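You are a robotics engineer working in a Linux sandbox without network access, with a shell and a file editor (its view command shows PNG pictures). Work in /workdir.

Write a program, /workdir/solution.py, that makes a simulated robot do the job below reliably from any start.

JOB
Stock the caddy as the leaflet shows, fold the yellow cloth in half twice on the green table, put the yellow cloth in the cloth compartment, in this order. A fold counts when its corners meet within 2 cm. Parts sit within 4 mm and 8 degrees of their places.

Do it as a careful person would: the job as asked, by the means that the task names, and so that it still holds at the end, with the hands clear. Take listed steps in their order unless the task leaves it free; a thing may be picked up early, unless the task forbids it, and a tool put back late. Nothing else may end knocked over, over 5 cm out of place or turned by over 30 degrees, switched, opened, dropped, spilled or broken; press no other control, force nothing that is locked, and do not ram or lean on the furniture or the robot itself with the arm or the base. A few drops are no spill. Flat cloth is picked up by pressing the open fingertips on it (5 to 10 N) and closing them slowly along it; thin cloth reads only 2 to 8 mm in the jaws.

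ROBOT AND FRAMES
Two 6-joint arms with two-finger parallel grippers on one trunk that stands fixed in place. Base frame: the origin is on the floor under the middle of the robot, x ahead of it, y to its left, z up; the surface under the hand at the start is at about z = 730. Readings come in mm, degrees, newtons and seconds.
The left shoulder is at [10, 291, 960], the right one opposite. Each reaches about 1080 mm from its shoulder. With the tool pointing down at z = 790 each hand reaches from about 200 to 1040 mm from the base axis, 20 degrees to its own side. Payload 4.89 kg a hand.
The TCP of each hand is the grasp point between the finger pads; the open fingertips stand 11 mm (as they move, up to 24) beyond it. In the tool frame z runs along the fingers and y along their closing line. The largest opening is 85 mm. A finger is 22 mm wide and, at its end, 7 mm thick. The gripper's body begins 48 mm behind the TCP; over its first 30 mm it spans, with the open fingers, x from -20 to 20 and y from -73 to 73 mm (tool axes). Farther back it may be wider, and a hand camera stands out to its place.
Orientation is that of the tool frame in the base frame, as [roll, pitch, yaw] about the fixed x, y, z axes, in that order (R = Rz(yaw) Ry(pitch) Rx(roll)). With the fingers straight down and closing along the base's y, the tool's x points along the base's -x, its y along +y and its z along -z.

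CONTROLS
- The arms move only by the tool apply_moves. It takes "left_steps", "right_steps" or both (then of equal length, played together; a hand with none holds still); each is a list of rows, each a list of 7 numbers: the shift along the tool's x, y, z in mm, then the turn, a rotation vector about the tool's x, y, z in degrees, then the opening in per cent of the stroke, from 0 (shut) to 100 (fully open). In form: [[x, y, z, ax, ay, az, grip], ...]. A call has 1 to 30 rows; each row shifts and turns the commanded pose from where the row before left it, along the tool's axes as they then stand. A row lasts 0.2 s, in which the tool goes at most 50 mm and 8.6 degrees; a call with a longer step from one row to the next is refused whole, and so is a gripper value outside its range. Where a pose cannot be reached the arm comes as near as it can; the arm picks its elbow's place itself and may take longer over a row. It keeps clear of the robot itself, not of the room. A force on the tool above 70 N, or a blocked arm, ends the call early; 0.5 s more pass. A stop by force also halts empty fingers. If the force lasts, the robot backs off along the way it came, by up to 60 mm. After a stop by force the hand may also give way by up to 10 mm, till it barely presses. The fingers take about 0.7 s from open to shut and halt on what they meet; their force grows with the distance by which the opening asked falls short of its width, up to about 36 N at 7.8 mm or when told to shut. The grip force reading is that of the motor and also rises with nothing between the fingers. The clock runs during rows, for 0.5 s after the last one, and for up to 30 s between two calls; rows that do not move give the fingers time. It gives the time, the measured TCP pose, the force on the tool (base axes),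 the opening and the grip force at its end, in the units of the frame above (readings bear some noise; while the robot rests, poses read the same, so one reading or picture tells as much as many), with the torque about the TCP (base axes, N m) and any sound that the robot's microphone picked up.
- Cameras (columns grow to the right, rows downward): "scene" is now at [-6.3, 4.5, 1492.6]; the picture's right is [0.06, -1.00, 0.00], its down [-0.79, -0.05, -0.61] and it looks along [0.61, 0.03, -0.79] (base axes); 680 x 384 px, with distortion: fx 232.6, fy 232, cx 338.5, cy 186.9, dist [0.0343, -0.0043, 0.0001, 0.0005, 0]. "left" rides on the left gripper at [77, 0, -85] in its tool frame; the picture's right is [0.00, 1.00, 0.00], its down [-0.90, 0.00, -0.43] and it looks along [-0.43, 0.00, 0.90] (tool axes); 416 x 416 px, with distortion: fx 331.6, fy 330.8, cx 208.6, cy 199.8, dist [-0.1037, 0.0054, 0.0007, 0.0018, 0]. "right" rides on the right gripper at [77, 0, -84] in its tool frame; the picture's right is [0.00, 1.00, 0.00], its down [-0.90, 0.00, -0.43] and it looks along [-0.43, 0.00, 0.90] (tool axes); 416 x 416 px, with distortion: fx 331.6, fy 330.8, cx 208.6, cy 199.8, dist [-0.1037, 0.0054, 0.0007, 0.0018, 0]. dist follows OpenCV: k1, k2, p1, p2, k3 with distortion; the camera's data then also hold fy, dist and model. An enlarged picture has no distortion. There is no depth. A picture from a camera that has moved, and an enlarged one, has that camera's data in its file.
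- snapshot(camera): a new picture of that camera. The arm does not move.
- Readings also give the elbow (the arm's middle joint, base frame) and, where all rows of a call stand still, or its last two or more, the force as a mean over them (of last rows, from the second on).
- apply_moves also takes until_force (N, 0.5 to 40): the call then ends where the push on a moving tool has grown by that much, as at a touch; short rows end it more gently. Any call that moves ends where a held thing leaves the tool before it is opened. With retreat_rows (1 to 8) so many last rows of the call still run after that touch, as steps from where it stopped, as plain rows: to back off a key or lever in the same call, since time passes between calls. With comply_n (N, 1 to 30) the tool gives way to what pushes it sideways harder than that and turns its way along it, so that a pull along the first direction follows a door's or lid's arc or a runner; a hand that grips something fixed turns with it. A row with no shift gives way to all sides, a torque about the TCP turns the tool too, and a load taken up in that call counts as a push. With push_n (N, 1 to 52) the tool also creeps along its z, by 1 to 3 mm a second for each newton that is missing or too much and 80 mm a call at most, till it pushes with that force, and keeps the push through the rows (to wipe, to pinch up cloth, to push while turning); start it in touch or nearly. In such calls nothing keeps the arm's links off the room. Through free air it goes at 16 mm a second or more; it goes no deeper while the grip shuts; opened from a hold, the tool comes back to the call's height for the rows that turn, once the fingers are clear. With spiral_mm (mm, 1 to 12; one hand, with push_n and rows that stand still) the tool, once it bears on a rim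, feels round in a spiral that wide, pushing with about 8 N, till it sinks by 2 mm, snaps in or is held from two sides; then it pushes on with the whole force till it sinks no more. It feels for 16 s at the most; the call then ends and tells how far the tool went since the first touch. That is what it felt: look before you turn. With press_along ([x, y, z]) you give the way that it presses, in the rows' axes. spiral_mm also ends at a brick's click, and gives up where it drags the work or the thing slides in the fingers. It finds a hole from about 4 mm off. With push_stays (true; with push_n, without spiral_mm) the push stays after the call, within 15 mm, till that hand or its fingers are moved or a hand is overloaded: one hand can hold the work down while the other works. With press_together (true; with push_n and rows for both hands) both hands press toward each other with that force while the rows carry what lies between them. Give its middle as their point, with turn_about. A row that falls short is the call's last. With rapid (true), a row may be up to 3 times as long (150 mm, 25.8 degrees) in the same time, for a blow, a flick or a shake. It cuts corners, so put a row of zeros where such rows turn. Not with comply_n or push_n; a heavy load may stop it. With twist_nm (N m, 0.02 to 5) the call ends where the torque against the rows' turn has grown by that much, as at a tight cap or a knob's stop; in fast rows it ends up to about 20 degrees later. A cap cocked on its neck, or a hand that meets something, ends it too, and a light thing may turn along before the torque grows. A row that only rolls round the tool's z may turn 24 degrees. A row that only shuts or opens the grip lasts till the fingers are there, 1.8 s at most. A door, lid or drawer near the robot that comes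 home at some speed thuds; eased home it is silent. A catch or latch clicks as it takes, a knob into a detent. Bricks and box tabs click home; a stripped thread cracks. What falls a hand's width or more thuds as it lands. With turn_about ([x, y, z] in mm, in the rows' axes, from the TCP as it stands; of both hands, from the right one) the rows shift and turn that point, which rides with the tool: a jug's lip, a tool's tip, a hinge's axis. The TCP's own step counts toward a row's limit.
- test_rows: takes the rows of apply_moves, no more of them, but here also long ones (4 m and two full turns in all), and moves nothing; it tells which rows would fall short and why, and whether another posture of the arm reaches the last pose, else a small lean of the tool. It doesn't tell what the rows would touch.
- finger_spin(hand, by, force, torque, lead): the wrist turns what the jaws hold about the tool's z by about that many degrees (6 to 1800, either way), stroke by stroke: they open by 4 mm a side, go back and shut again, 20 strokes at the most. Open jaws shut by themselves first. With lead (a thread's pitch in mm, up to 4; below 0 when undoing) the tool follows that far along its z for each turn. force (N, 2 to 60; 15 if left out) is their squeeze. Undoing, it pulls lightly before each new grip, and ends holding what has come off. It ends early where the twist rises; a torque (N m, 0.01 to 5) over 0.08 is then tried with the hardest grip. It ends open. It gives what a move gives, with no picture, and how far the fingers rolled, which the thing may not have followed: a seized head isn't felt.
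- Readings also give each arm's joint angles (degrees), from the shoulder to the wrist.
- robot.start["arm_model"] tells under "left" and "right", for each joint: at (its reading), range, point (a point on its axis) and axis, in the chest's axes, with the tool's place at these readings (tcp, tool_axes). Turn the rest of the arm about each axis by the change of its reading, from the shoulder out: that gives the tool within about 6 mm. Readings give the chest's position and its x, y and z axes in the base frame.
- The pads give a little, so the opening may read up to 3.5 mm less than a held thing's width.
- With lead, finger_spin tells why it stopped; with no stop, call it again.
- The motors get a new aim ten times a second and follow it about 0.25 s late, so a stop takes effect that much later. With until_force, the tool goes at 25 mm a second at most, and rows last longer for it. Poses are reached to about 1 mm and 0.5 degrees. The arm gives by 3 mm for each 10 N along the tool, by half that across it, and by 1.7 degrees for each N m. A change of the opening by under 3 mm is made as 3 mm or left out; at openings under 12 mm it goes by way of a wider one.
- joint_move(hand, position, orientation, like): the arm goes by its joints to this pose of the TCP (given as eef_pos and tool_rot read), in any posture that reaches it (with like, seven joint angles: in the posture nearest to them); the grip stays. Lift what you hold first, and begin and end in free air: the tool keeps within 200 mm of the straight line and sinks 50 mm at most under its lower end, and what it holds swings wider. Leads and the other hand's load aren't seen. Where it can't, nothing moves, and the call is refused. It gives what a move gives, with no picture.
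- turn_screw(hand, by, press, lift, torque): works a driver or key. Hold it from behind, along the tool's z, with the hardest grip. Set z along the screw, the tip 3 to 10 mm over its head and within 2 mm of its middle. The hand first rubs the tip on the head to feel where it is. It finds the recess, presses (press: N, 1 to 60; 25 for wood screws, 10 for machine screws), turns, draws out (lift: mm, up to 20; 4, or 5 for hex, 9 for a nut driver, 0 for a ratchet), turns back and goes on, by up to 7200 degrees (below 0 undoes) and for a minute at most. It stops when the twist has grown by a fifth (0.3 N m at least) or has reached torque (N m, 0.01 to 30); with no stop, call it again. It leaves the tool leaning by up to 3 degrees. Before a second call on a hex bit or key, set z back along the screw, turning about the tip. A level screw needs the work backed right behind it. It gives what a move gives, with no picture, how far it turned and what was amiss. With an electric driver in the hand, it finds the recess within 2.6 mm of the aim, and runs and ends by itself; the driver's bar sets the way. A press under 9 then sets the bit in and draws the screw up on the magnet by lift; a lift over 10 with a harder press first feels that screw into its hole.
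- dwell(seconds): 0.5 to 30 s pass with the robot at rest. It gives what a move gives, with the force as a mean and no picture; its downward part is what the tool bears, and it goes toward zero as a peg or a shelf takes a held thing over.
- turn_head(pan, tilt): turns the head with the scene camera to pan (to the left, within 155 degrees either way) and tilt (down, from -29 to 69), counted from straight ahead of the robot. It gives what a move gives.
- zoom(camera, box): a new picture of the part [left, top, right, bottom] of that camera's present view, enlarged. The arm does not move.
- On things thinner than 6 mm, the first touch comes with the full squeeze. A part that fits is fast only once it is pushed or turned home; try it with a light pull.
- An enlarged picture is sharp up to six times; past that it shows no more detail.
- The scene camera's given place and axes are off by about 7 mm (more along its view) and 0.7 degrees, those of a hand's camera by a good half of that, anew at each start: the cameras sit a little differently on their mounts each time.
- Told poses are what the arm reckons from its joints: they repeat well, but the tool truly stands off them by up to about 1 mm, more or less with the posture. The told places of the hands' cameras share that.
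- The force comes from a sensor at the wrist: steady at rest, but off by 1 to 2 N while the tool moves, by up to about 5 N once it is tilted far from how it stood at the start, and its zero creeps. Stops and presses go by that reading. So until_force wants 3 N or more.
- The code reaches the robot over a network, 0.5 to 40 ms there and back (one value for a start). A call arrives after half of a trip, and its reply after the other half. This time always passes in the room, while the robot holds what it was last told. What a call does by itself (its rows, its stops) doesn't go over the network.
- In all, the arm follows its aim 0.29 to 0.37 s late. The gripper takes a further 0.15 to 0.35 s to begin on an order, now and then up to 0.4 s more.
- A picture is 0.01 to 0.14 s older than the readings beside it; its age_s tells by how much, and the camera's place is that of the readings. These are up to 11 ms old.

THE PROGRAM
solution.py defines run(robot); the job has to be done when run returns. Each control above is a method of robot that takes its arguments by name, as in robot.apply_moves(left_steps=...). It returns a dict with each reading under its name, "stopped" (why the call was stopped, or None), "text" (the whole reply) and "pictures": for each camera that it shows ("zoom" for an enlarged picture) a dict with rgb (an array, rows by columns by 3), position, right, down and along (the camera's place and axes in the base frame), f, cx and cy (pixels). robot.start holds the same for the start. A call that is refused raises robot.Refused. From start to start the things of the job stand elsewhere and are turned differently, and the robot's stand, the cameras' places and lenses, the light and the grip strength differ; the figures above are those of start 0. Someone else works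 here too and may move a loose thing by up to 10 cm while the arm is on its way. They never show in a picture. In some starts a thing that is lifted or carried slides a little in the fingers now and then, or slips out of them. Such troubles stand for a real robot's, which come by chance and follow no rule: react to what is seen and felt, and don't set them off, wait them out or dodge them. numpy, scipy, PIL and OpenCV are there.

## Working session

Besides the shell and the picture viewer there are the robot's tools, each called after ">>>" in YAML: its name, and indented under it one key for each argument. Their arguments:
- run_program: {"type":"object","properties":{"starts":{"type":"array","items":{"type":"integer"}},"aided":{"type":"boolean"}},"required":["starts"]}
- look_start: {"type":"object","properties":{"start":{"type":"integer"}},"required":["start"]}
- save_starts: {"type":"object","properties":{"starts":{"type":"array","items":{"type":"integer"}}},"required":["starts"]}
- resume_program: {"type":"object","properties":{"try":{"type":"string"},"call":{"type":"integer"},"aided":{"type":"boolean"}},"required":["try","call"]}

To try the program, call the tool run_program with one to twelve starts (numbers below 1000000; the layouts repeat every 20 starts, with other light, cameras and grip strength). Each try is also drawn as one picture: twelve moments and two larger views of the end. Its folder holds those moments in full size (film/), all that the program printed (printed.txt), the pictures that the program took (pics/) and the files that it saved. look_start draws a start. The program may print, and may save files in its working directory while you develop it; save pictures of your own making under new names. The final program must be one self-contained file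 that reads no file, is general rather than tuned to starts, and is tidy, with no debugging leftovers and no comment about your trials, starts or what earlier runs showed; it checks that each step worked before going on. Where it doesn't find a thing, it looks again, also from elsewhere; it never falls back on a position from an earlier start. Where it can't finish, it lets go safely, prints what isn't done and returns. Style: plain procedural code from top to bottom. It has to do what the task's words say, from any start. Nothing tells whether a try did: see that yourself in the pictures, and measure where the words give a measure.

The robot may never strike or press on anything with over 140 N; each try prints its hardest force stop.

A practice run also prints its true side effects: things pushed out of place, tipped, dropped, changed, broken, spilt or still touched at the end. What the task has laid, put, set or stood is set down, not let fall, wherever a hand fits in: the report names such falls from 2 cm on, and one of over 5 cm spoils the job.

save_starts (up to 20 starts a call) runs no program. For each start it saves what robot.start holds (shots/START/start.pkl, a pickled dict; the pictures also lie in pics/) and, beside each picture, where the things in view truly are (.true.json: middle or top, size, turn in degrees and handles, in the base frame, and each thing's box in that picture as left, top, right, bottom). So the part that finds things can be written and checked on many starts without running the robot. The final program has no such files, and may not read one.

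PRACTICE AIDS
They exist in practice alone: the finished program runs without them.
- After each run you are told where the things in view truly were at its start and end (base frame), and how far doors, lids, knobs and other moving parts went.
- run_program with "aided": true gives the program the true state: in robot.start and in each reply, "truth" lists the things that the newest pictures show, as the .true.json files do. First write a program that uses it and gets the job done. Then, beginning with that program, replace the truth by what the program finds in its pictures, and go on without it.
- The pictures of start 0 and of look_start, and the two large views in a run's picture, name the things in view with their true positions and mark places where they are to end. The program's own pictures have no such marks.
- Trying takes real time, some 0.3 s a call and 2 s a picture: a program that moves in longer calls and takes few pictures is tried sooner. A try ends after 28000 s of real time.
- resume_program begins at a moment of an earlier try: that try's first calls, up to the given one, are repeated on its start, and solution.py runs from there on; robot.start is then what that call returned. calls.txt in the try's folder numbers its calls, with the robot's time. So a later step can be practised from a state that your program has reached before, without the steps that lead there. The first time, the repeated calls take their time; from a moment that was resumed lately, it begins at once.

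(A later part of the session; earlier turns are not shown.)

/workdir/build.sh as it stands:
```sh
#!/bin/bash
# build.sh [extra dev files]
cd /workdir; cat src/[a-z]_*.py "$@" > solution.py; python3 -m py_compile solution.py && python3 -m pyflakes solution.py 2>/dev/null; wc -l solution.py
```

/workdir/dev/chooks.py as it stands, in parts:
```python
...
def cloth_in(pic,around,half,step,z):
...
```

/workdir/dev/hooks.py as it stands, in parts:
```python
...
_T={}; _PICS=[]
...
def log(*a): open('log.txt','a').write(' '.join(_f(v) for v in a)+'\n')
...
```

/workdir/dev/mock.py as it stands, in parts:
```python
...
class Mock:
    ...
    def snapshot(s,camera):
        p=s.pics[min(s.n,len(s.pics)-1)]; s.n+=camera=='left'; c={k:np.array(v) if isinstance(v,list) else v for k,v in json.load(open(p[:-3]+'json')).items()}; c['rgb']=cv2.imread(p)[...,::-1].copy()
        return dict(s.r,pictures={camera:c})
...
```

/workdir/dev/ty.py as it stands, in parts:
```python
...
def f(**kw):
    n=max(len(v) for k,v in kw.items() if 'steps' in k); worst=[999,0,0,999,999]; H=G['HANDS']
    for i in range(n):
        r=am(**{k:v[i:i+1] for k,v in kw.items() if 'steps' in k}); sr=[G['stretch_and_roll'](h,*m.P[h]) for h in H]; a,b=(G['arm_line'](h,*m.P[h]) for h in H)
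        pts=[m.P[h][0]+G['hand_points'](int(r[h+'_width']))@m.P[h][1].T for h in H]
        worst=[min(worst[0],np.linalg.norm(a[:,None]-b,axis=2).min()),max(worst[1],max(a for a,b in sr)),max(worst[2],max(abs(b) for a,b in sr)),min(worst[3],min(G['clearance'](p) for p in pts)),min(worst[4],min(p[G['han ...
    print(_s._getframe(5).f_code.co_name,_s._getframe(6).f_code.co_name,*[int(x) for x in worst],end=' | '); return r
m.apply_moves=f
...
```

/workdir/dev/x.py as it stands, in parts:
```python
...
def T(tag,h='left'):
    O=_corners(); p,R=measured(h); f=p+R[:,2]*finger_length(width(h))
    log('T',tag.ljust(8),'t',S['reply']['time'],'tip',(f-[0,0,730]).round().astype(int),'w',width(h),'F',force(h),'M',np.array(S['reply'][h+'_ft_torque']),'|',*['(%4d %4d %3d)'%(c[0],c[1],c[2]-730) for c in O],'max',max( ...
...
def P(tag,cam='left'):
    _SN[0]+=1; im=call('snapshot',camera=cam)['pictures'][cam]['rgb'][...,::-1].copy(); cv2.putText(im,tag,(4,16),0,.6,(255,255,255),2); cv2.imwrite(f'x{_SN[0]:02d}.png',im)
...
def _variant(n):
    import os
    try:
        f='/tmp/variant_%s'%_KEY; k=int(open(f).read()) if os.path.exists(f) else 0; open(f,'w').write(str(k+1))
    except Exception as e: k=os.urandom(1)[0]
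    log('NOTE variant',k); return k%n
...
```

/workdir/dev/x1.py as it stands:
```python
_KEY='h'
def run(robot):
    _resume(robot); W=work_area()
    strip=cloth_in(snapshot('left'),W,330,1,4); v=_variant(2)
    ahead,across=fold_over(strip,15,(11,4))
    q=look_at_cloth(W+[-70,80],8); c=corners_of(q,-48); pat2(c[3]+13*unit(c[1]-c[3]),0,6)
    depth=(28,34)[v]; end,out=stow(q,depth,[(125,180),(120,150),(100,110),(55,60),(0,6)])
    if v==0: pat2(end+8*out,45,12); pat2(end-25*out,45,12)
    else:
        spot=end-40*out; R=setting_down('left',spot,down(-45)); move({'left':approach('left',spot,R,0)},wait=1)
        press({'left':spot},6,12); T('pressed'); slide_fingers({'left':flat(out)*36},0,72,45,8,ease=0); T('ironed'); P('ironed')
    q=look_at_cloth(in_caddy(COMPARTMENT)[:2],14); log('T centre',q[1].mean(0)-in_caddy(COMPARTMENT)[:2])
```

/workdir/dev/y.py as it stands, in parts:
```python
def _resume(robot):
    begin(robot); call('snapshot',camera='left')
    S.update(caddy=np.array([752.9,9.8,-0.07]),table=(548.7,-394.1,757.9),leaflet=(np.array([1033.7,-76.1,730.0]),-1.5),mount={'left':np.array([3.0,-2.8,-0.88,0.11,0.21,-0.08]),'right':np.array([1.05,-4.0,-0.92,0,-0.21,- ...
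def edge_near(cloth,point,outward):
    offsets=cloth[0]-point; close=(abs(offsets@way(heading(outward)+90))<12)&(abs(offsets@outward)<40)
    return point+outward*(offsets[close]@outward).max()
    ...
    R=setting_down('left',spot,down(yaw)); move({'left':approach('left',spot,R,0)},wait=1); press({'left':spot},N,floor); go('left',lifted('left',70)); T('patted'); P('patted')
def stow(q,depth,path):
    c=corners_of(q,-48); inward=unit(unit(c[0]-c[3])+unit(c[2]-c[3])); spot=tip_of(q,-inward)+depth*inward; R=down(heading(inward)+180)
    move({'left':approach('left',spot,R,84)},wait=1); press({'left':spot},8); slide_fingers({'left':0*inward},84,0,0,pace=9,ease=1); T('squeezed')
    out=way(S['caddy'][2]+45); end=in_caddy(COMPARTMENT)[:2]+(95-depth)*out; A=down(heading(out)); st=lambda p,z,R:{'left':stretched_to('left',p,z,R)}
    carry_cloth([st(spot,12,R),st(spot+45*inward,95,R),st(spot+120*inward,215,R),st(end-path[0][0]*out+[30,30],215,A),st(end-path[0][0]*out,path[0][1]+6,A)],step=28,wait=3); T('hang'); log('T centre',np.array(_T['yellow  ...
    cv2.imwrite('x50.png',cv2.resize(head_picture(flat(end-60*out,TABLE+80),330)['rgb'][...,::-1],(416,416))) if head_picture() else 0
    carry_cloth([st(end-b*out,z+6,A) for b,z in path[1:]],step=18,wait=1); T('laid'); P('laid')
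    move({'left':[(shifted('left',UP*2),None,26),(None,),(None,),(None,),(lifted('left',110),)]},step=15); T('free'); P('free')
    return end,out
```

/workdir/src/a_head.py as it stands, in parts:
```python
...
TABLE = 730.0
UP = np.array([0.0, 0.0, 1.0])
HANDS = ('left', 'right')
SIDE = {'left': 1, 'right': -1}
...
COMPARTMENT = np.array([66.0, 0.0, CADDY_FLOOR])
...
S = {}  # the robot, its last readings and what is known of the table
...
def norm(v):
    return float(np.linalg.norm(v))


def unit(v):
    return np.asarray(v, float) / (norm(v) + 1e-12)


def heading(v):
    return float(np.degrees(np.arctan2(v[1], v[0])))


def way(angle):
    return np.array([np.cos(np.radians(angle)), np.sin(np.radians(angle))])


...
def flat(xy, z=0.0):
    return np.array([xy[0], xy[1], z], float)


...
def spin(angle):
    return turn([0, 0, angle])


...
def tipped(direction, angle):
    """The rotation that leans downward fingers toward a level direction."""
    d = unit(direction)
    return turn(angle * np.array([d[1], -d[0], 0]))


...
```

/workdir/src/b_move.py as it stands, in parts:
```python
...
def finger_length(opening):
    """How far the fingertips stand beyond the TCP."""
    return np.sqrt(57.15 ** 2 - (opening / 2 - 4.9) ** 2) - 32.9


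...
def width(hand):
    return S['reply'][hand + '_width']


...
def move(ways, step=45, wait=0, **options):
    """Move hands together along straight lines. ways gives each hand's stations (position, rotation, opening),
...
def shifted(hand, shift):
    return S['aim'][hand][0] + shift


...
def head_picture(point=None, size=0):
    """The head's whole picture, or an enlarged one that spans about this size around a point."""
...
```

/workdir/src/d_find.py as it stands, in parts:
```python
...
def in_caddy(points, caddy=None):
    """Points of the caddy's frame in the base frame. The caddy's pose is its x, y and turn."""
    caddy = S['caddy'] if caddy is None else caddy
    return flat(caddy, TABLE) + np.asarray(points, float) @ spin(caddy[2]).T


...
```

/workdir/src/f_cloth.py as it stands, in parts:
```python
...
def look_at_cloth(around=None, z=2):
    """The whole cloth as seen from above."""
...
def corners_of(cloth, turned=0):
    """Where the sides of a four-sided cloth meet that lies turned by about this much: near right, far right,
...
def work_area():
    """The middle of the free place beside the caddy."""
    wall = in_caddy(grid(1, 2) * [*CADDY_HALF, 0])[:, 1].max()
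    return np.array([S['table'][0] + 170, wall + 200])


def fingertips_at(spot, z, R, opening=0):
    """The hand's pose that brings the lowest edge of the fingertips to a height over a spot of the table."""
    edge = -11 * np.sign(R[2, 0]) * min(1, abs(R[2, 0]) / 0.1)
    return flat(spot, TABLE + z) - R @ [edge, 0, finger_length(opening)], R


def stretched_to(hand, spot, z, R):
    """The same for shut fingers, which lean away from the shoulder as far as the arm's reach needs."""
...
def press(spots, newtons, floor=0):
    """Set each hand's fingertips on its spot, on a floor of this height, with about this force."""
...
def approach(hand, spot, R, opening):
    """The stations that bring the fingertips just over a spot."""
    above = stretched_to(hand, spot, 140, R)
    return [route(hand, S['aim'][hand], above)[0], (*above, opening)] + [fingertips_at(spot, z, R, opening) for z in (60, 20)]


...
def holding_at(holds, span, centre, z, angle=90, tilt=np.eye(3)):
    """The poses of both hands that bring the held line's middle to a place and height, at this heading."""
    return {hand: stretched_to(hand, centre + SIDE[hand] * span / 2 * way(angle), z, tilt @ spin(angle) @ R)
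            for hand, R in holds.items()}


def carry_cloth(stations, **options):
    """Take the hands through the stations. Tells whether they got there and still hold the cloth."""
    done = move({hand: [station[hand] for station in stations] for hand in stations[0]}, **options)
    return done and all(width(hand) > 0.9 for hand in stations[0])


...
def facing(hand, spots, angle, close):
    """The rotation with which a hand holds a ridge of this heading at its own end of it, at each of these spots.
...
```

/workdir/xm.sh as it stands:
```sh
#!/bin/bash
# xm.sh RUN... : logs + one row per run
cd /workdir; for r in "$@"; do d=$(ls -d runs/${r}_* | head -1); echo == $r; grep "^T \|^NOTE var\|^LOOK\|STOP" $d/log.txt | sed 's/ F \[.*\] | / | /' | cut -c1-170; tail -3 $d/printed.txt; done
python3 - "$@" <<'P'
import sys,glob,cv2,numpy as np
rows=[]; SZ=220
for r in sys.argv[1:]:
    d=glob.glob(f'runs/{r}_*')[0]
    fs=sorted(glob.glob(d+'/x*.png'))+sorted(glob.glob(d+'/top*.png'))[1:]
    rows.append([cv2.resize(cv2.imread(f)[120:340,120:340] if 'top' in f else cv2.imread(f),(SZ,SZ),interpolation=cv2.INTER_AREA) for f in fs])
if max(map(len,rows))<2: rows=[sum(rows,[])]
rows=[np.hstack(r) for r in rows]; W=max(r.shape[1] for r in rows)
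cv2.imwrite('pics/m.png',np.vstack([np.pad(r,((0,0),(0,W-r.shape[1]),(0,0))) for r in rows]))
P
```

```bash
cd /workdir; sed -i "s/^def stow(q,depth,path):/def stow(q,depth,path):\n    park('right')/" dev/y.py; sed -i 's/_s._getframe(6).f_code.co_name,//' dev/ty.py; ./build.sh dev/hooks.py dev/chooks.py dev/x.py dev/y.py dev/x1.py; rm -f /tmp/variant_h; for i in 1 2; do python3 dev/ty.py 108,108,126,126,126,126,126,126,126,164 2>&1 | tail -8; done; rm -f /tmp/variant_h
```

```text
1804 solution.py
run 83 705 137 31 59 | fold_over 147 706 137 17 39 | fold_over 148 706 137 16 37 | fold_over 148 705 138 17 38 | fold_over 123 762 160 41 46 | run 123 762 160 199 48 | look_at_cloth 126 767 157 147 168 | run 298 669 30 166 81 | pat2 309 663 30 166 66 | pat2 311 663 30 166 63 | pat2 312 663 30 166 61 | pat2 313 663 30 166 59 | pat2 302 663 30 166 83 | park 302 663 52 166 107 | run 819 553 52 179 69 | stow 856 525 52 170 48 | stow 857 525 52 172 54 | stow 857 525 52 175 60 | stow 853 526 52 176 62 | stow 675 788 67 110 73 | stow 680 775 67 -11 73 | run 803 783 60 -9 75 | run 798 796 60 -4 81 | pat2 832 778 60 -10 72 | pat2 832 778 60 -8 69 | pat2 832 778 60 -7 67 | pat2 833 777 60 -10 65 | pat2 833 777 60 -11 62 | pat2 821 781 60 21 107 | run 769 785 61 -4 81 | pat2 804 766 61 -10 72 | pat2 804 766 61 -8 69 | pat2 805 766 61 -7 67 | pat2 805 766 61 -10 65 | pat2 806 766 61 -11 62 | pat2 793 769 61 21 107 | look_at_cloth 347 791 61 61 147 | 
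LOOK 1 module t 0.00 open 0.50 sides [273.3 136.8 276.5 134.7] miss [-
NOTE variant 0

LOOK 2 module t 70.7 open 0.26 sides [137.8 142.1 141.7 132.3] miss [1
LOOK 3 module t 196.0 open 0.25 sides [144.5 137.9 137.7 127.5] miss [

run 83 705 137 31 59 | fold_over 147 706 137 17 39 | fold_over 148 706 137 16 37 | fold_over 148 705 138 17 38 | fold_over 123 762 160 41 46 | run 123 762 160 199 48 | look_at_cloth 126 767 157 147 168 | run 298 669 30 166 81 | pat2 309 663 30 166 66 | pat2 311 663 30 166 63 | pat2 312 663 30 166 61 | pat2 313 663 30 166 59 | pat2 302 663 30 166 83 | park 302 663 52 166 107 | run 817 549 52 175 69 | stow 854 521 52 166 48 | stow 855 521 52 168 54 | stow 854 521 52 171 60 | stow 850 522 52 172 62 | stow 670 787 68 110 73 | stow 675 773 68 -11 73 | run 798 781 60 -9 75 | <module> 751 781 53 -4 81 | run 786 760 52 -11 72 | run 787 759 52 -9 71 | run 787 759 52 -7 69 | run 787 759 52 -7 67 | run 788 759 52 -9 65 | run 791 774 52 -9 57 | look_at_cloth 347 796 52 68 143 | 
LOOK 1 module t 0.00 open 0.50 sides [273.3 136.8 276.5 134.7] miss [-
NOTE variant 1

LOOK 2 module t 70.7 open 0.26 sides [137.8 142.1 141.7 132.3] miss [1
LOOK 3 module t 198.1 open 0.20 sides [133.9 109.0 141.4 106.3] miss [
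```

>>> resume_program:
  try: "031_start17"
  call: 85
  aided: true

```text
start 17: the program ran to its end; ended at 288 s after 51 calls; force stops 0; side effects: none; picture: runs/053_start17/film.png
truly, at the start (base frame, mm): contact spray can middle [803.0, -142.0, 778.0], turned 37.0 degrees; screen cleaner middle [788.0, -304.0, 775.0], turned 10.0 degrees; dusting brush middle [809.0, -204.0, 768.0], turned 106.0 degrees; solder dispenser middle [971.0, -89.0, 761.0], turned -59.0 degrees; heat paste middle [929.0, -225.0, 749.0], turned -16.0 degrees; orange tape roll middle [712.0, -179.0, 739.0], turned -96.0 degrees; fuse pack middle [627.0, -226.0, 745.0], turned 150.0 degrees; yellow cloth middle [784.0, 297.0, 750.0], its own corners [[689.0, 281.0, 739.0], [750.0, 279.0, 731.0], [889.0, 261.0, 731.0], [728.0, 325.0, 731.0]], 21% lying open; green table top [898.0, 177.0, 730.0], turned -90.0 degrees; cloth compartment top [819.0, 10.0, 736.0], turned -90.0 degrees; grey caddy middle [753.0, 10.0, 744.0], turned -90.0 degrees
truly, at the end (base frame, mm): contact spray can middle [803.0, -142.0, 778.0], turned 37.0 degrees; screen cleaner middle [788.0, -304.0, 775.0], turned 10.0 degrees; dusting brush middle [809.0, -204.0, 768.0], turned 106.0 degrees; solder dispenser middle [971.0, -89.0, 761.0], turned -59.0 degrees; heat paste middle [929.0, -225.0, 749.0], turned -16.0 degrees; orange tape roll middle [712.0, -179.0, 739.0], turned -96.0 degrees; fuse pack middle [627.0, -226.0, 745.0], turned 150.0 degrees; yellow cloth middle [810.0, 17.0, 746.0], its own corners [[878.0, 78.0, 737.0], [750.0, -56.0, 739.0], [881.0, 83.0, 738.0], [878.0, 89.0, 737.0]], 24% lying open; green table top [898.0, 177.0, 730.0], turned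 -90.0 degrees; cloth compartment top [819.0, 10.0, 736.0], turned -90.0 degrees; grey caddy middle [753.0, 10.0, 744.0], turned -90.0 degrees; folded blue t-shirt middle [788.0, -602.0, 759.0], turned -89.0 degrees; folded blue t-shirt middle [784.0, -612.0, 739.0], turned -91.0 degrees
```

>>> resume_program:
  try: "031_start17"
  call: 85
  aided: true

```text
start 17: the program ran to its end; ended at 282 s after 42 calls; force stops 0; side effects: none; picture: runs/054_start17/film.png
truly, at the start (base frame, mm): contact spray can middle [803.0, -142.0, 778.0], turned 37.0 degrees; screen cleaner middle [788.0, -304.0, 775.0], turned 10.0 degrees; dusting brush middle [809.0, -204.0, 768.0], turned 106.0 degrees; solder dispenser middle [971.0, -89.0, 761.0], turned -59.0 degrees; heat paste middle [929.0, -225.0, 749.0], turned -16.0 degrees; orange tape roll middle [712.0, -179.0, 739.0], turned -96.0 degrees; fuse pack middle [627.0, -226.0, 745.0], turned 150.0 degrees; yellow cloth middle [784.0, 297.0, 750.0], its own corners [[689.0, 281.0, 739.0], [750.0, 279.0, 731.0], [889.0, 261.0, 731.0], [728.0, 325.0, 731.0]], 21% lying open; green table top [898.0, 177.0, 730.0], turned -90.0 degrees; cloth compartment top [819.0, 10.0, 736.0], turned -90.0 degrees; grey caddy middle [753.0, 10.0, 744.0], turned -90.0 degrees
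truly, at the end (base frame, mm): contact spray can middle [803.0, -142.0, 778.0], turned 37.0 degrees; screen cleaner middle [788.0, -304.0, 775.0], turned 10.0 degrees; dusting brush middle [809.0, -204.0, 768.0], turned 106.0 degrees; solder dispenser middle [971.0, -89.0, 761.0], turned -59.0 degrees; heat paste middle [929.0, -225.0, 749.0], turned -16.0 degrees; orange tape roll middle [712.0, -179.0, 739.0], turned -96.0 degrees; fuse pack middle [627.0, -226.0, 745.0], turned 150.0 degrees; yellow cloth middle [827.0, 29.0, 745.0], its own corners [[874.0, 85.0, 739.0], [905.0, 79.0, 736.0], [889.0, 96.0, 738.0], [885.0, 89.0, 737.0]], 21% lying open; green table top [898.0, 177.0, 730.0], turned -90.0 degrees; cloth compartment top [819.0, 10.0, 736.0], turned -90.0 degrees; grey caddy middle [753.0, 10.0, 744.0], turned -90.0 degrees; folded blue t-shirt middle [788.0, -602.0, 759.0], turned -89.0 degrees; folded blue t-shirt middle [784.0, -612.0, 739.0], turned -91.0 degrees
```

```bash
cd /workdir; sed -i 's/SZ=220/SZ=200/' xm.sh; ./xm.sh 053 054 | grep -v "LOOK 1"
```

```text
== 053
NOTE variant 0
T pressed  t 208.2 tip [801 281 2] w 51.1 | ( 637  486   2) ( 826  286   4) ( 831  282  11) ( 649  483   3) max 282 open 0.51
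#9 210.1 appl slide_fingers:1675 (l [796.4 286.4 754.8] F [-0.20 0.00 1.20] w 24.9 gf 0) (r [721.2 218.4 757.5] F [1.00 -0.50 2.0] w 26.8 gf 0) STOP 5 (right hand): the h
T shut     t 210.1 tip [796 287 1] w 24.9 | ( 638  485   3) ( 821  293   5) ( 822  283   8) ( 653  481   3) max 273 open 0.49
T laid     t 214.6 tip [651 446 9] w 8.0 | ( 639  486   2) ( 682  296   4) ( 671  455  24) ( 648  484   3) max 195 open 0.29
T free     t 219.1 tip [613 488 89] w 18.1 | ( 639  486   2) ( 683  295   4) ( 649  478  10) ( 648  484   3) max 196 open 0.29
LOOK 2 module t 224.2 open 0.28 sides [138.0 155.9 136.0 150.3] miss [11.6 10.9 4.8 1.6] gaps (196 186 9 9 15 192)
T patted   t 234.6 tip [644 476 45] w 0.00 | ( 639  486   1) ( 683  295   5) ( 651  479   7) ( 648  484   2) max 196 open 0.29
T squeezed t 252.9 tip [639 456 2] w 3.6 | ( 638  479  11) ( 681  304   6) ( 639  475  32) ( 640  473  25) max 180 open 0.23
T hang     t 259.6 tip [778 -31 185] w 3.6 | ( 793  -14 194) ( 729 -115  78) ( 791  -19 216) ( 790  -20 208) max 179 open 0.15
T centre [748.0 -60.0 149.0]
T laid     t 263.3 tip [867 57 12] w 3.6 | ( 881   75  21) ( 749  -56  13) ( 880   70  42) ( 879   69  34) max 186 open 0.21
T free     t 265.9 tip [867 57 86] w 25.6 | ( 883   74  11) ( 749  -56   9) ( 883   78  36) ( 881   81  24) max 191 open 0.23
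T patted   t 275.4 tip [871 63 46] w 0.00 | ( 878   78   7) ( 749  -55   9) ( 875   85  12) ( 873   91  10) max 192 open 0.24
T patted   t 283.0 tip [848 39 45] w 0.00 | ( 878   78   7) ( 750  -56   9) ( 881   83   8) ( 878   89   7) max 193 open 0.24
LOOK 3 module t 287.5 open 0.23 sides [123.4 149.9 135.6 127.4] miss [6.5 12.1 11.9 8.4] gaps (185 191 7 11 6 193)
T centre [-9.8 5.4]
== 054
NOTE variant 1
T pressed  t 208.2 tip [801 281 2] w 51.1 | ( 637  486   2) ( 826  286   4) ( 831  282  11) ( 649  483   3) max 282 open 0.51
#9 210.1 appl slide_fingers:1675 (l [796.4 286.4 754.8] F [-0.20 0.00 1.20] w 24.9 gf 0) (r [721.2 218.4 757.5] F [1.00 -0.50 2.0] w 26.8 gf 0) STOP 5 (right hand): the h
T shut     t 210.1 tip [796 287 1] w 24.9 | ( 638  485   3) ( 821  293   5) ( 822  283   8) ( 653  481   3) max 273 open 0.49
T laid     t 214.6 tip [651 445 10] w 2.1 | ( 639  485   2) ( 670  446  17) ( 668  459  13) ( 649  484   3) max 52 open 0.27
T free     t 219.1 tip [613 488 89] w 18.1 | ( 639  486   1) ( 653  475  14) ( 642  488  16) ( 649  485   2) max 22 open 0.26
LOOK 2 module t 224.2 open 0.25 sides [137.5 134.8 134.6 137.3] miss [1.8 2.0 2.0 3.5] gaps (22 17 16 10 15 16)
T patted   t 234.4 tip [643 477 45] w 0.00 | ( 639  485   2) ( 651  476   9) ( 643  488  12) ( 649  484   2) max 17 open 0.26
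T squeezed t 251.3 tip [643 455 2] w 4.4 | ( 642  481  15) ( 646  469  34) ( 649  484  35) ( 644  475  30) max 23 open 0.17
T hang     t 258.0 tip [774 -35 185] w 4.4 | ( 792  -15 198) ( 787  -26 216) ( 799  -17 214) ( 789  -21 213) max 22 open 0.12
T centre [746.0 -65.0 158.0]
T laid     t 261.8 tip [862 53 11] w 4.4 | ( 880   74  24) ( 875   63  42) ( 887   71  40) ( 877   68  39) max 22 open 0.15
T free     t 264.3 tip [862 54 85] w 26.4 | ( 872   81   9) ( 878   79  21) ( 879   92  24) ( 875   84  21) max 20 open 0.17
T pressed  t 274.8 tip [834 24 10] w 0.00 | ( 876   80  16) ( 883   76  24) ( 881   85  35) ( 878   80  28) max 20 open 0.19
T ironed   t 278.0 tip [859 50 53] w 71.2 | ( 874   85   9) ( 905   79   6) ( 889   96   8) ( 885   89   7) max 32 open 0.21
LOOK 3 module t 282.0 open 0.19 sides [137.4 142.3 136.5 93.4] miss [9.4 12.2 17.1 3.4] gaps (32 23 8 12 19 22)
T centre [8.6 19.4]
```

View /workdir/pics/m.png

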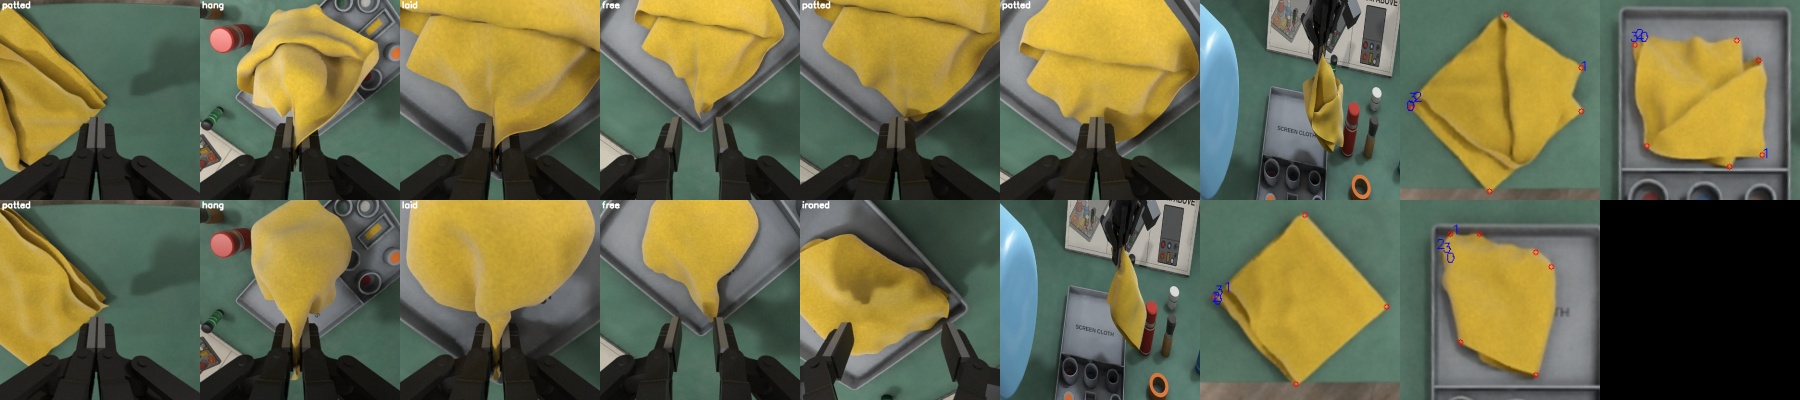

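```bash
cd /workdir; cat > dev/z.py <<'E'
def slide_fingers(shifts, first, last, rise, pace=6, ease=2):
    openings = [*np.linspace(first, max(last, 12), int(abs(last - first) / pace) + 1)[1:], last, last, last]
    ways = {}
    for hand, shift in shifts.items():
        p, R = S['aim'][hand]; shift=np.append(shift,0)[:3]
        ways[hand] = [(p + shift * (opening - first) / (last - first) + UP * np.interp(opening, (12, 24), (ease, 0)) -
                       0.85 * (finger_length(opening) - finger_length(first)) * R[:, 2], R, opening) for opening in openings]
        ways[hand].append((ways[hand][-1][0] + UP * rise,R,last))
    for attempt in range(3):
        if move(ways) or 'held thing' not in str(S['reply']['stopped']): break
        ways={hand:[s for s in ways[hand] if s[2]<max(width(h) for h in ways)+3] for hand in ways}
def take_far_edge(cloth,opening,roll,N,floor):
    corners=corners_of(cloth,-48); across=unit(corners[2]-corners[1]); inward=way(heading(across)+90)
    spots={h:edge_near(cloth,p,-inward)+(opening/2-7)*inward for h,p in (('left',corners[2]-24*across),('right',corners[1]+12*across))}
    turned={h:facing(h,[spots[h],spots[h]+220*inward],heading(across),True) for h in HANDS}
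    move({h:approach(h,spots[h],tipped(inward,roll)@turned[h],opening) for h in HANDS},wait=1)
    press(spots,N,floor); T('pressed')
    slide_fingers({h:(flat(inward)-UP*np.sin(np.radians(roll)))*opening/2 for h in HANDS},opening,0,0,ease=1); T('shut'); log('T right w',width('right')); P('shut')
    return {h:spots[h]+opening/2*inward for h in HANDS},turned,inward,across
def unroll(spots,turned,ahead,z,far):
    at=lambda h,s,z:fingertips_at(spots[h]+s*ahead,z,tipped(ahead,4)@turned[h],18)
    move({h:[(shifted(h,UP*2),None,18),(None,),(None,),at(h,0,z),at(h,far,z),at(h,far,z+90)] for h in HANDS},step=10); T('free')
def fold_over(strip):
    corners=corners_of(strip,-48); first,turned,ahead,across=take_far_edge(strip,50,4,10,2.3)
    goals={h:edge_near(strip,p,ahead)-38*ahead-3*across for h,p in (('left',corners[3]-24*across),('right',corners[0]+12*across))}
    st=lambda s,z,k:{h:fingertips_at(first[h]+s*(goals[h]-first[h]),z,tipped(-ahead,k*15)@turned[h]) for h in HANDS}
    carry_cloth([st(0,10,0),st(0.2,55,0.3),st(0.45,86,0.8),st(0.7,68,1),st(0.9,32,1),st(1,10,1)],step=18,wait=1); T('laid')
    unroll(goals,turned,ahead,11,48)
def stow2(q,opening,roll,N,lean):
    first,turned,inward,across=take_far_edge(q,opening,roll,N,3.5)
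    holds={h:spin(-heading(across))@turned[h] for h in HANDS}; span=norm(first['left']-first['right'])-2; centre=(first['left']+first['right'])/2
    L=135-opening+7; ahead=way(S['caddy'][2]); end=in_caddy([-8+L,6,0])[:2]; a=S['caddy'][2]+90
    carry_cloth([holding_at(holds,span,centre+s*inward,z,heading(across)) for s,z in((0,10),(20,60),(55,150))]+[holding_at(holds,span,end-(L-30)*ahead,150,a)],step=25,wait=2); T('hang'); P('hang'); log('T centre',np.array(_T['yellow cloth']['centre'])-[0,0,730],end)
    cv2.imwrite('x50.png',cv2.resize(head_picture(flat(end-60*ahead,TABLE+80),330)['rgb'][...,::-1],(416,416))) if head_picture() else 0
    carry_cloth([holding_at(holds,span,end-b*L*ahead,6+z,a,tipped(-ahead,lean*k)) for b,z,k in((0.68,L+5,0),(0.45,0.72*L,0.5),(0.2,0.4*L,1),(0,10,1))],step=16,wait=1); T('laid'); P('laid')
    unroll({h:end+SIDE[h]*span/2*way(a) for h in HANDS},{h:stretched_to(h,end+SIDE[h]*span/2*way(a)+40*ahead,20,spin(a)@holds[h])[1] for h in HANDS},ahead,18,38); P('free')
E
cat > dev/x1.py <<'E'
_KEY='i'
def run(robot):
    _resume(robot); W=work_area()
    strip=cloth_in(snapshot('left'),W,330,1,4); v=_variant(3)
    fold_over(strip)
    q=look_at_cloth(W+[-70,80],8)
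    stow2(q,*[(50,6,12,0),(60,6,12,15),(42,7,14,15)][v])
    q=look_at_cloth(in_caddy(COMPARTMENT)[:2],14); log('T centre',q[1].mean(0)-in_caddy(COMPARTMENT)[:2])
E
./build.sh dev/hooks.py dev/chooks.py dev/x.py dev/y.py dev/z.py dev/x1.py; rm -f /tmp/variant_i; for i in 1 2; do python3 dev/ty.py 108,108,126,126,126,126,126,126,126,164 2>&1 | tail -8; done; rm -f /tmp/variant_i
```

```text
1836 solution.py
fold_over 83 705 136 32 59 | take_far_edge 147 705 136 17 39 | take_far_edge 148 706 136 15 37 | take_far_edge 148 705 137 16 38 | fold_over 124 762 159 40 46 | fold_over 124 762 159 199 48 | look_at_cloth 127 763 155 147 174 | stow2 205 754 173 86 31 | take_far_edge 232 717 173 79 12 | take_far_edge 232 716 173 78 10 | take_far_edge 233 716 175 81 10 | stow2 173 741 179 41 19 | stow2 252 695 84 -9 25 | stow2 235 724 84 -11 27 | look_at_cloth 235 750 83 110 151 | 
LOOK 1 module t 0.00 open 0.50 sides [273.3 136.8 276.5 134.7] miss [-
NOTE variant 0

LOOK 2 module t 71.4 open 0.26 sides [137.8 142.1 141.7 132.3] miss [1
LOOK 3 module t 156.1 open 0.20 sides [133.9 109.0 141.4 106.3] miss [

fold_over 83 705 136 32 59 | take_far_edge 147 705 136 17 39 | take_far_edge 148 706 136 15 37 | take_far_edge 148 705 137 16 38 | fold_over 124 762 159 40 46 | fold_over 124 762 159 199 48 | look_at_cloth 127 763 155 147 174 | stow2 204 754 174 90 29 | take_far_edge 230 714 174 84 11 | take_far_edge 230 714 174 83 9 | take_far_edge 231 714 175 86 10 | stow2 171 750 179 41 19 | stow2 252 737 84 -11 19 | stow2 235 738 84 -11 21 | look_at_cloth 235 750 83 110 151 | 
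LOOK 1 module t 0.00 open 0.50 sides [273.3 136.8 276.5 134.7] miss [-
NOTE variant 1

LOOK 2 module t 71.4 open 0.26 sides [137.8 142.1 141.7 132.3] miss [1
LOOK 3 module t 158.2 open 0.20 sides [133.9 109.0 141.4 106.3] miss [
```

```bash
cd /workdir; ls; cat dev/x1.py; cat dev/z.py
```

```text
__pycache__
build.sh
cl.sh
dev
hang.sh
mont.py
pick.py
pics
runs
seq.py
seq2.py
shots
show.sh
show2.sh
solution.py
src
start0
sum.sh
xm.sh
xs.sh
_KEY='i'
def run(robot):
    _resume(robot); W=work_area()
    strip=cloth_in(snapshot('left'),W,330,1,4); v=_variant(3)
    fold_over(strip)
    q=look_at_cloth(W+[-70,80],8)
    stow2(q,*[(50,6,12,0),(60,6,12,15),(42,7,14,15)][v])
    q=look_at_cloth(in_caddy(COMPARTMENT)[:2],14); log('T centre',q[1].mean(0)-in_caddy(COMPARTMENT)[:2])
def slide_fingers(shifts, first, last, rise, pace=6, ease=2):
    openings = [*np.linspace(first, max(last, 12), int(abs(last - first) / pace) + 1)[1:], last, last, last]
    ways = {}
    for hand, shift in shifts.items():
        p, R = S['aim'][hand]; shift=np.append(shift,0)[:3]
        ways[hand] = [(p + shift * (opening - first) / (last - first) + UP * np.interp(opening, (12, 24), (ease, 0)) -
                       0.85 * (finger_length(opening) - finger_length(first)) * R[:, 2], R, opening) for opening in openings]
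        ways[hand].append((ways[hand][-1][0] + UP * rise,R,last))
    for attempt in range(3):
        if move(ways) or 'held thing' not in str(S['reply']['stopped']): break
        ways={hand:[s for s in ways[hand] if s[2]<max(width(h) for h in ways)+3] for hand in ways}
def take_far_edge(cloth,opening,roll,N,floor):
    corners=corners_of(cloth,-48); across=unit(corners[2]-corners[1]); inward=way(heading(across)+90)
    spots={h:edge_near(cloth,p,-inward)+(opening/2-7)*inward for h,p in (('left',corners[2]-24*across),('right',corners[1]+12*across))}
    turned={h:facing(h,[spots[h],spots[h]+220*inward],heading(across),True) for h in HANDS}
    move({h:approach(h,spots[h],tipped(inward,roll)@turned[h],opening) for h in HANDS},wait=1)
    press(spots,N,floor); T('pressed')
    slide_fingers({h:(flat(inward)-UP*np.sin(np.radians(roll)))*opening/2 for h in HANDS},opening,0,0,ease=1); T('shut'); log('T right w',width('right')); P('shut')
    return {h:spots[h]+opening/2*inward for h in HANDS},turned,inward,across
def unroll(spots,turned,ahead,z,far):
    at=lambda h,s,z:fingertips_at(spots[h]+s*ahead,z,tipped(ahead,4)@turned[h],18)
    move({h:[(shifted(h,UP*2),None,18),(None,),(None,),at(h,0,z),at(h,far,z),at(h,far,z+90)] for h in HANDS},step=10); T('free')
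def fold_over(strip):
    corners=corners_of(strip,-48); first,turned,ahead,across=take_far_edge(strip,50,4,10,2.3)
    goals={h:edge_near(strip,p,ahead)-38*ahead-3*across for h,p in (('left',corners[3]-24*across),('right',corners[0]+12*across))}
    st=lambda s,z,k:{h:fingertips_at(first[h]+s*(goals[h]-first[h]),z,tipped(-ahead,k*15)@turned[h]) for h in HANDS}
    carry_cloth([st(0,10,0),st(0.2,55,0.3),st(0.45,86,0.8),st(0.7,68,1),st(0.9,32,1),st(1,10,1)],step=18,wait=1); T('laid')
    unroll(goals,turned,ahead,11,48)
def stow2(q,opening,roll,N,lean):
    first,turned,inward,across=take_far_edge(q,opening,roll,N,3.5)
    holds={h:spin(-heading(across))@turned[h] for h in HANDS}; span=norm(first['left']-first['right'])-2; centre=(first['left']+first['right'])/2
    L=135-opening+7; ahead=way(S['caddy'][2]); end=in_caddy([-8+L,6,0])[:2]; a=S['caddy'][2]+90
    carry_cloth([holding_at(holds,span,centre+s*inward,z,heading(across)) for s,z in((0,10),(20,60),(55,150))]+[holding_at(holds,span,end-(L-30)*ahead,150,a)],step=25,wait=2); T('hang'); P('hang'); log('T centre',np.array(_T['yellow cloth']['centre'])-[0,0,730],end)
    cv2.imwrite('x50.png',cv2.resize(head_picture(flat(end-60*ahead,TABLE+80),330)['rgb'][...,::-1],(416,416))) if head_picture() else 0
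    carry_cloth([holding_at(holds,span,end-b*L*ahead,6+z,a,tipped(-ahead,lean*k)) for b,z,k in((0.68,L+5,0),(0.45,0.72*L,0.5),(0.2,0.4*L,1),(0,10,1))],step=16,wait=1); T('laid'); P('laid')
    unroll({h:end+SIDE[h]*span/2*way(a) for h in HANDS},{h:stretched_to(h,end+SIDE[h]*span/2*way(a)+40*ahead,20,spin(a)@holds[h])[1] for h in HANDS},ahead,18,38); P('free')
```

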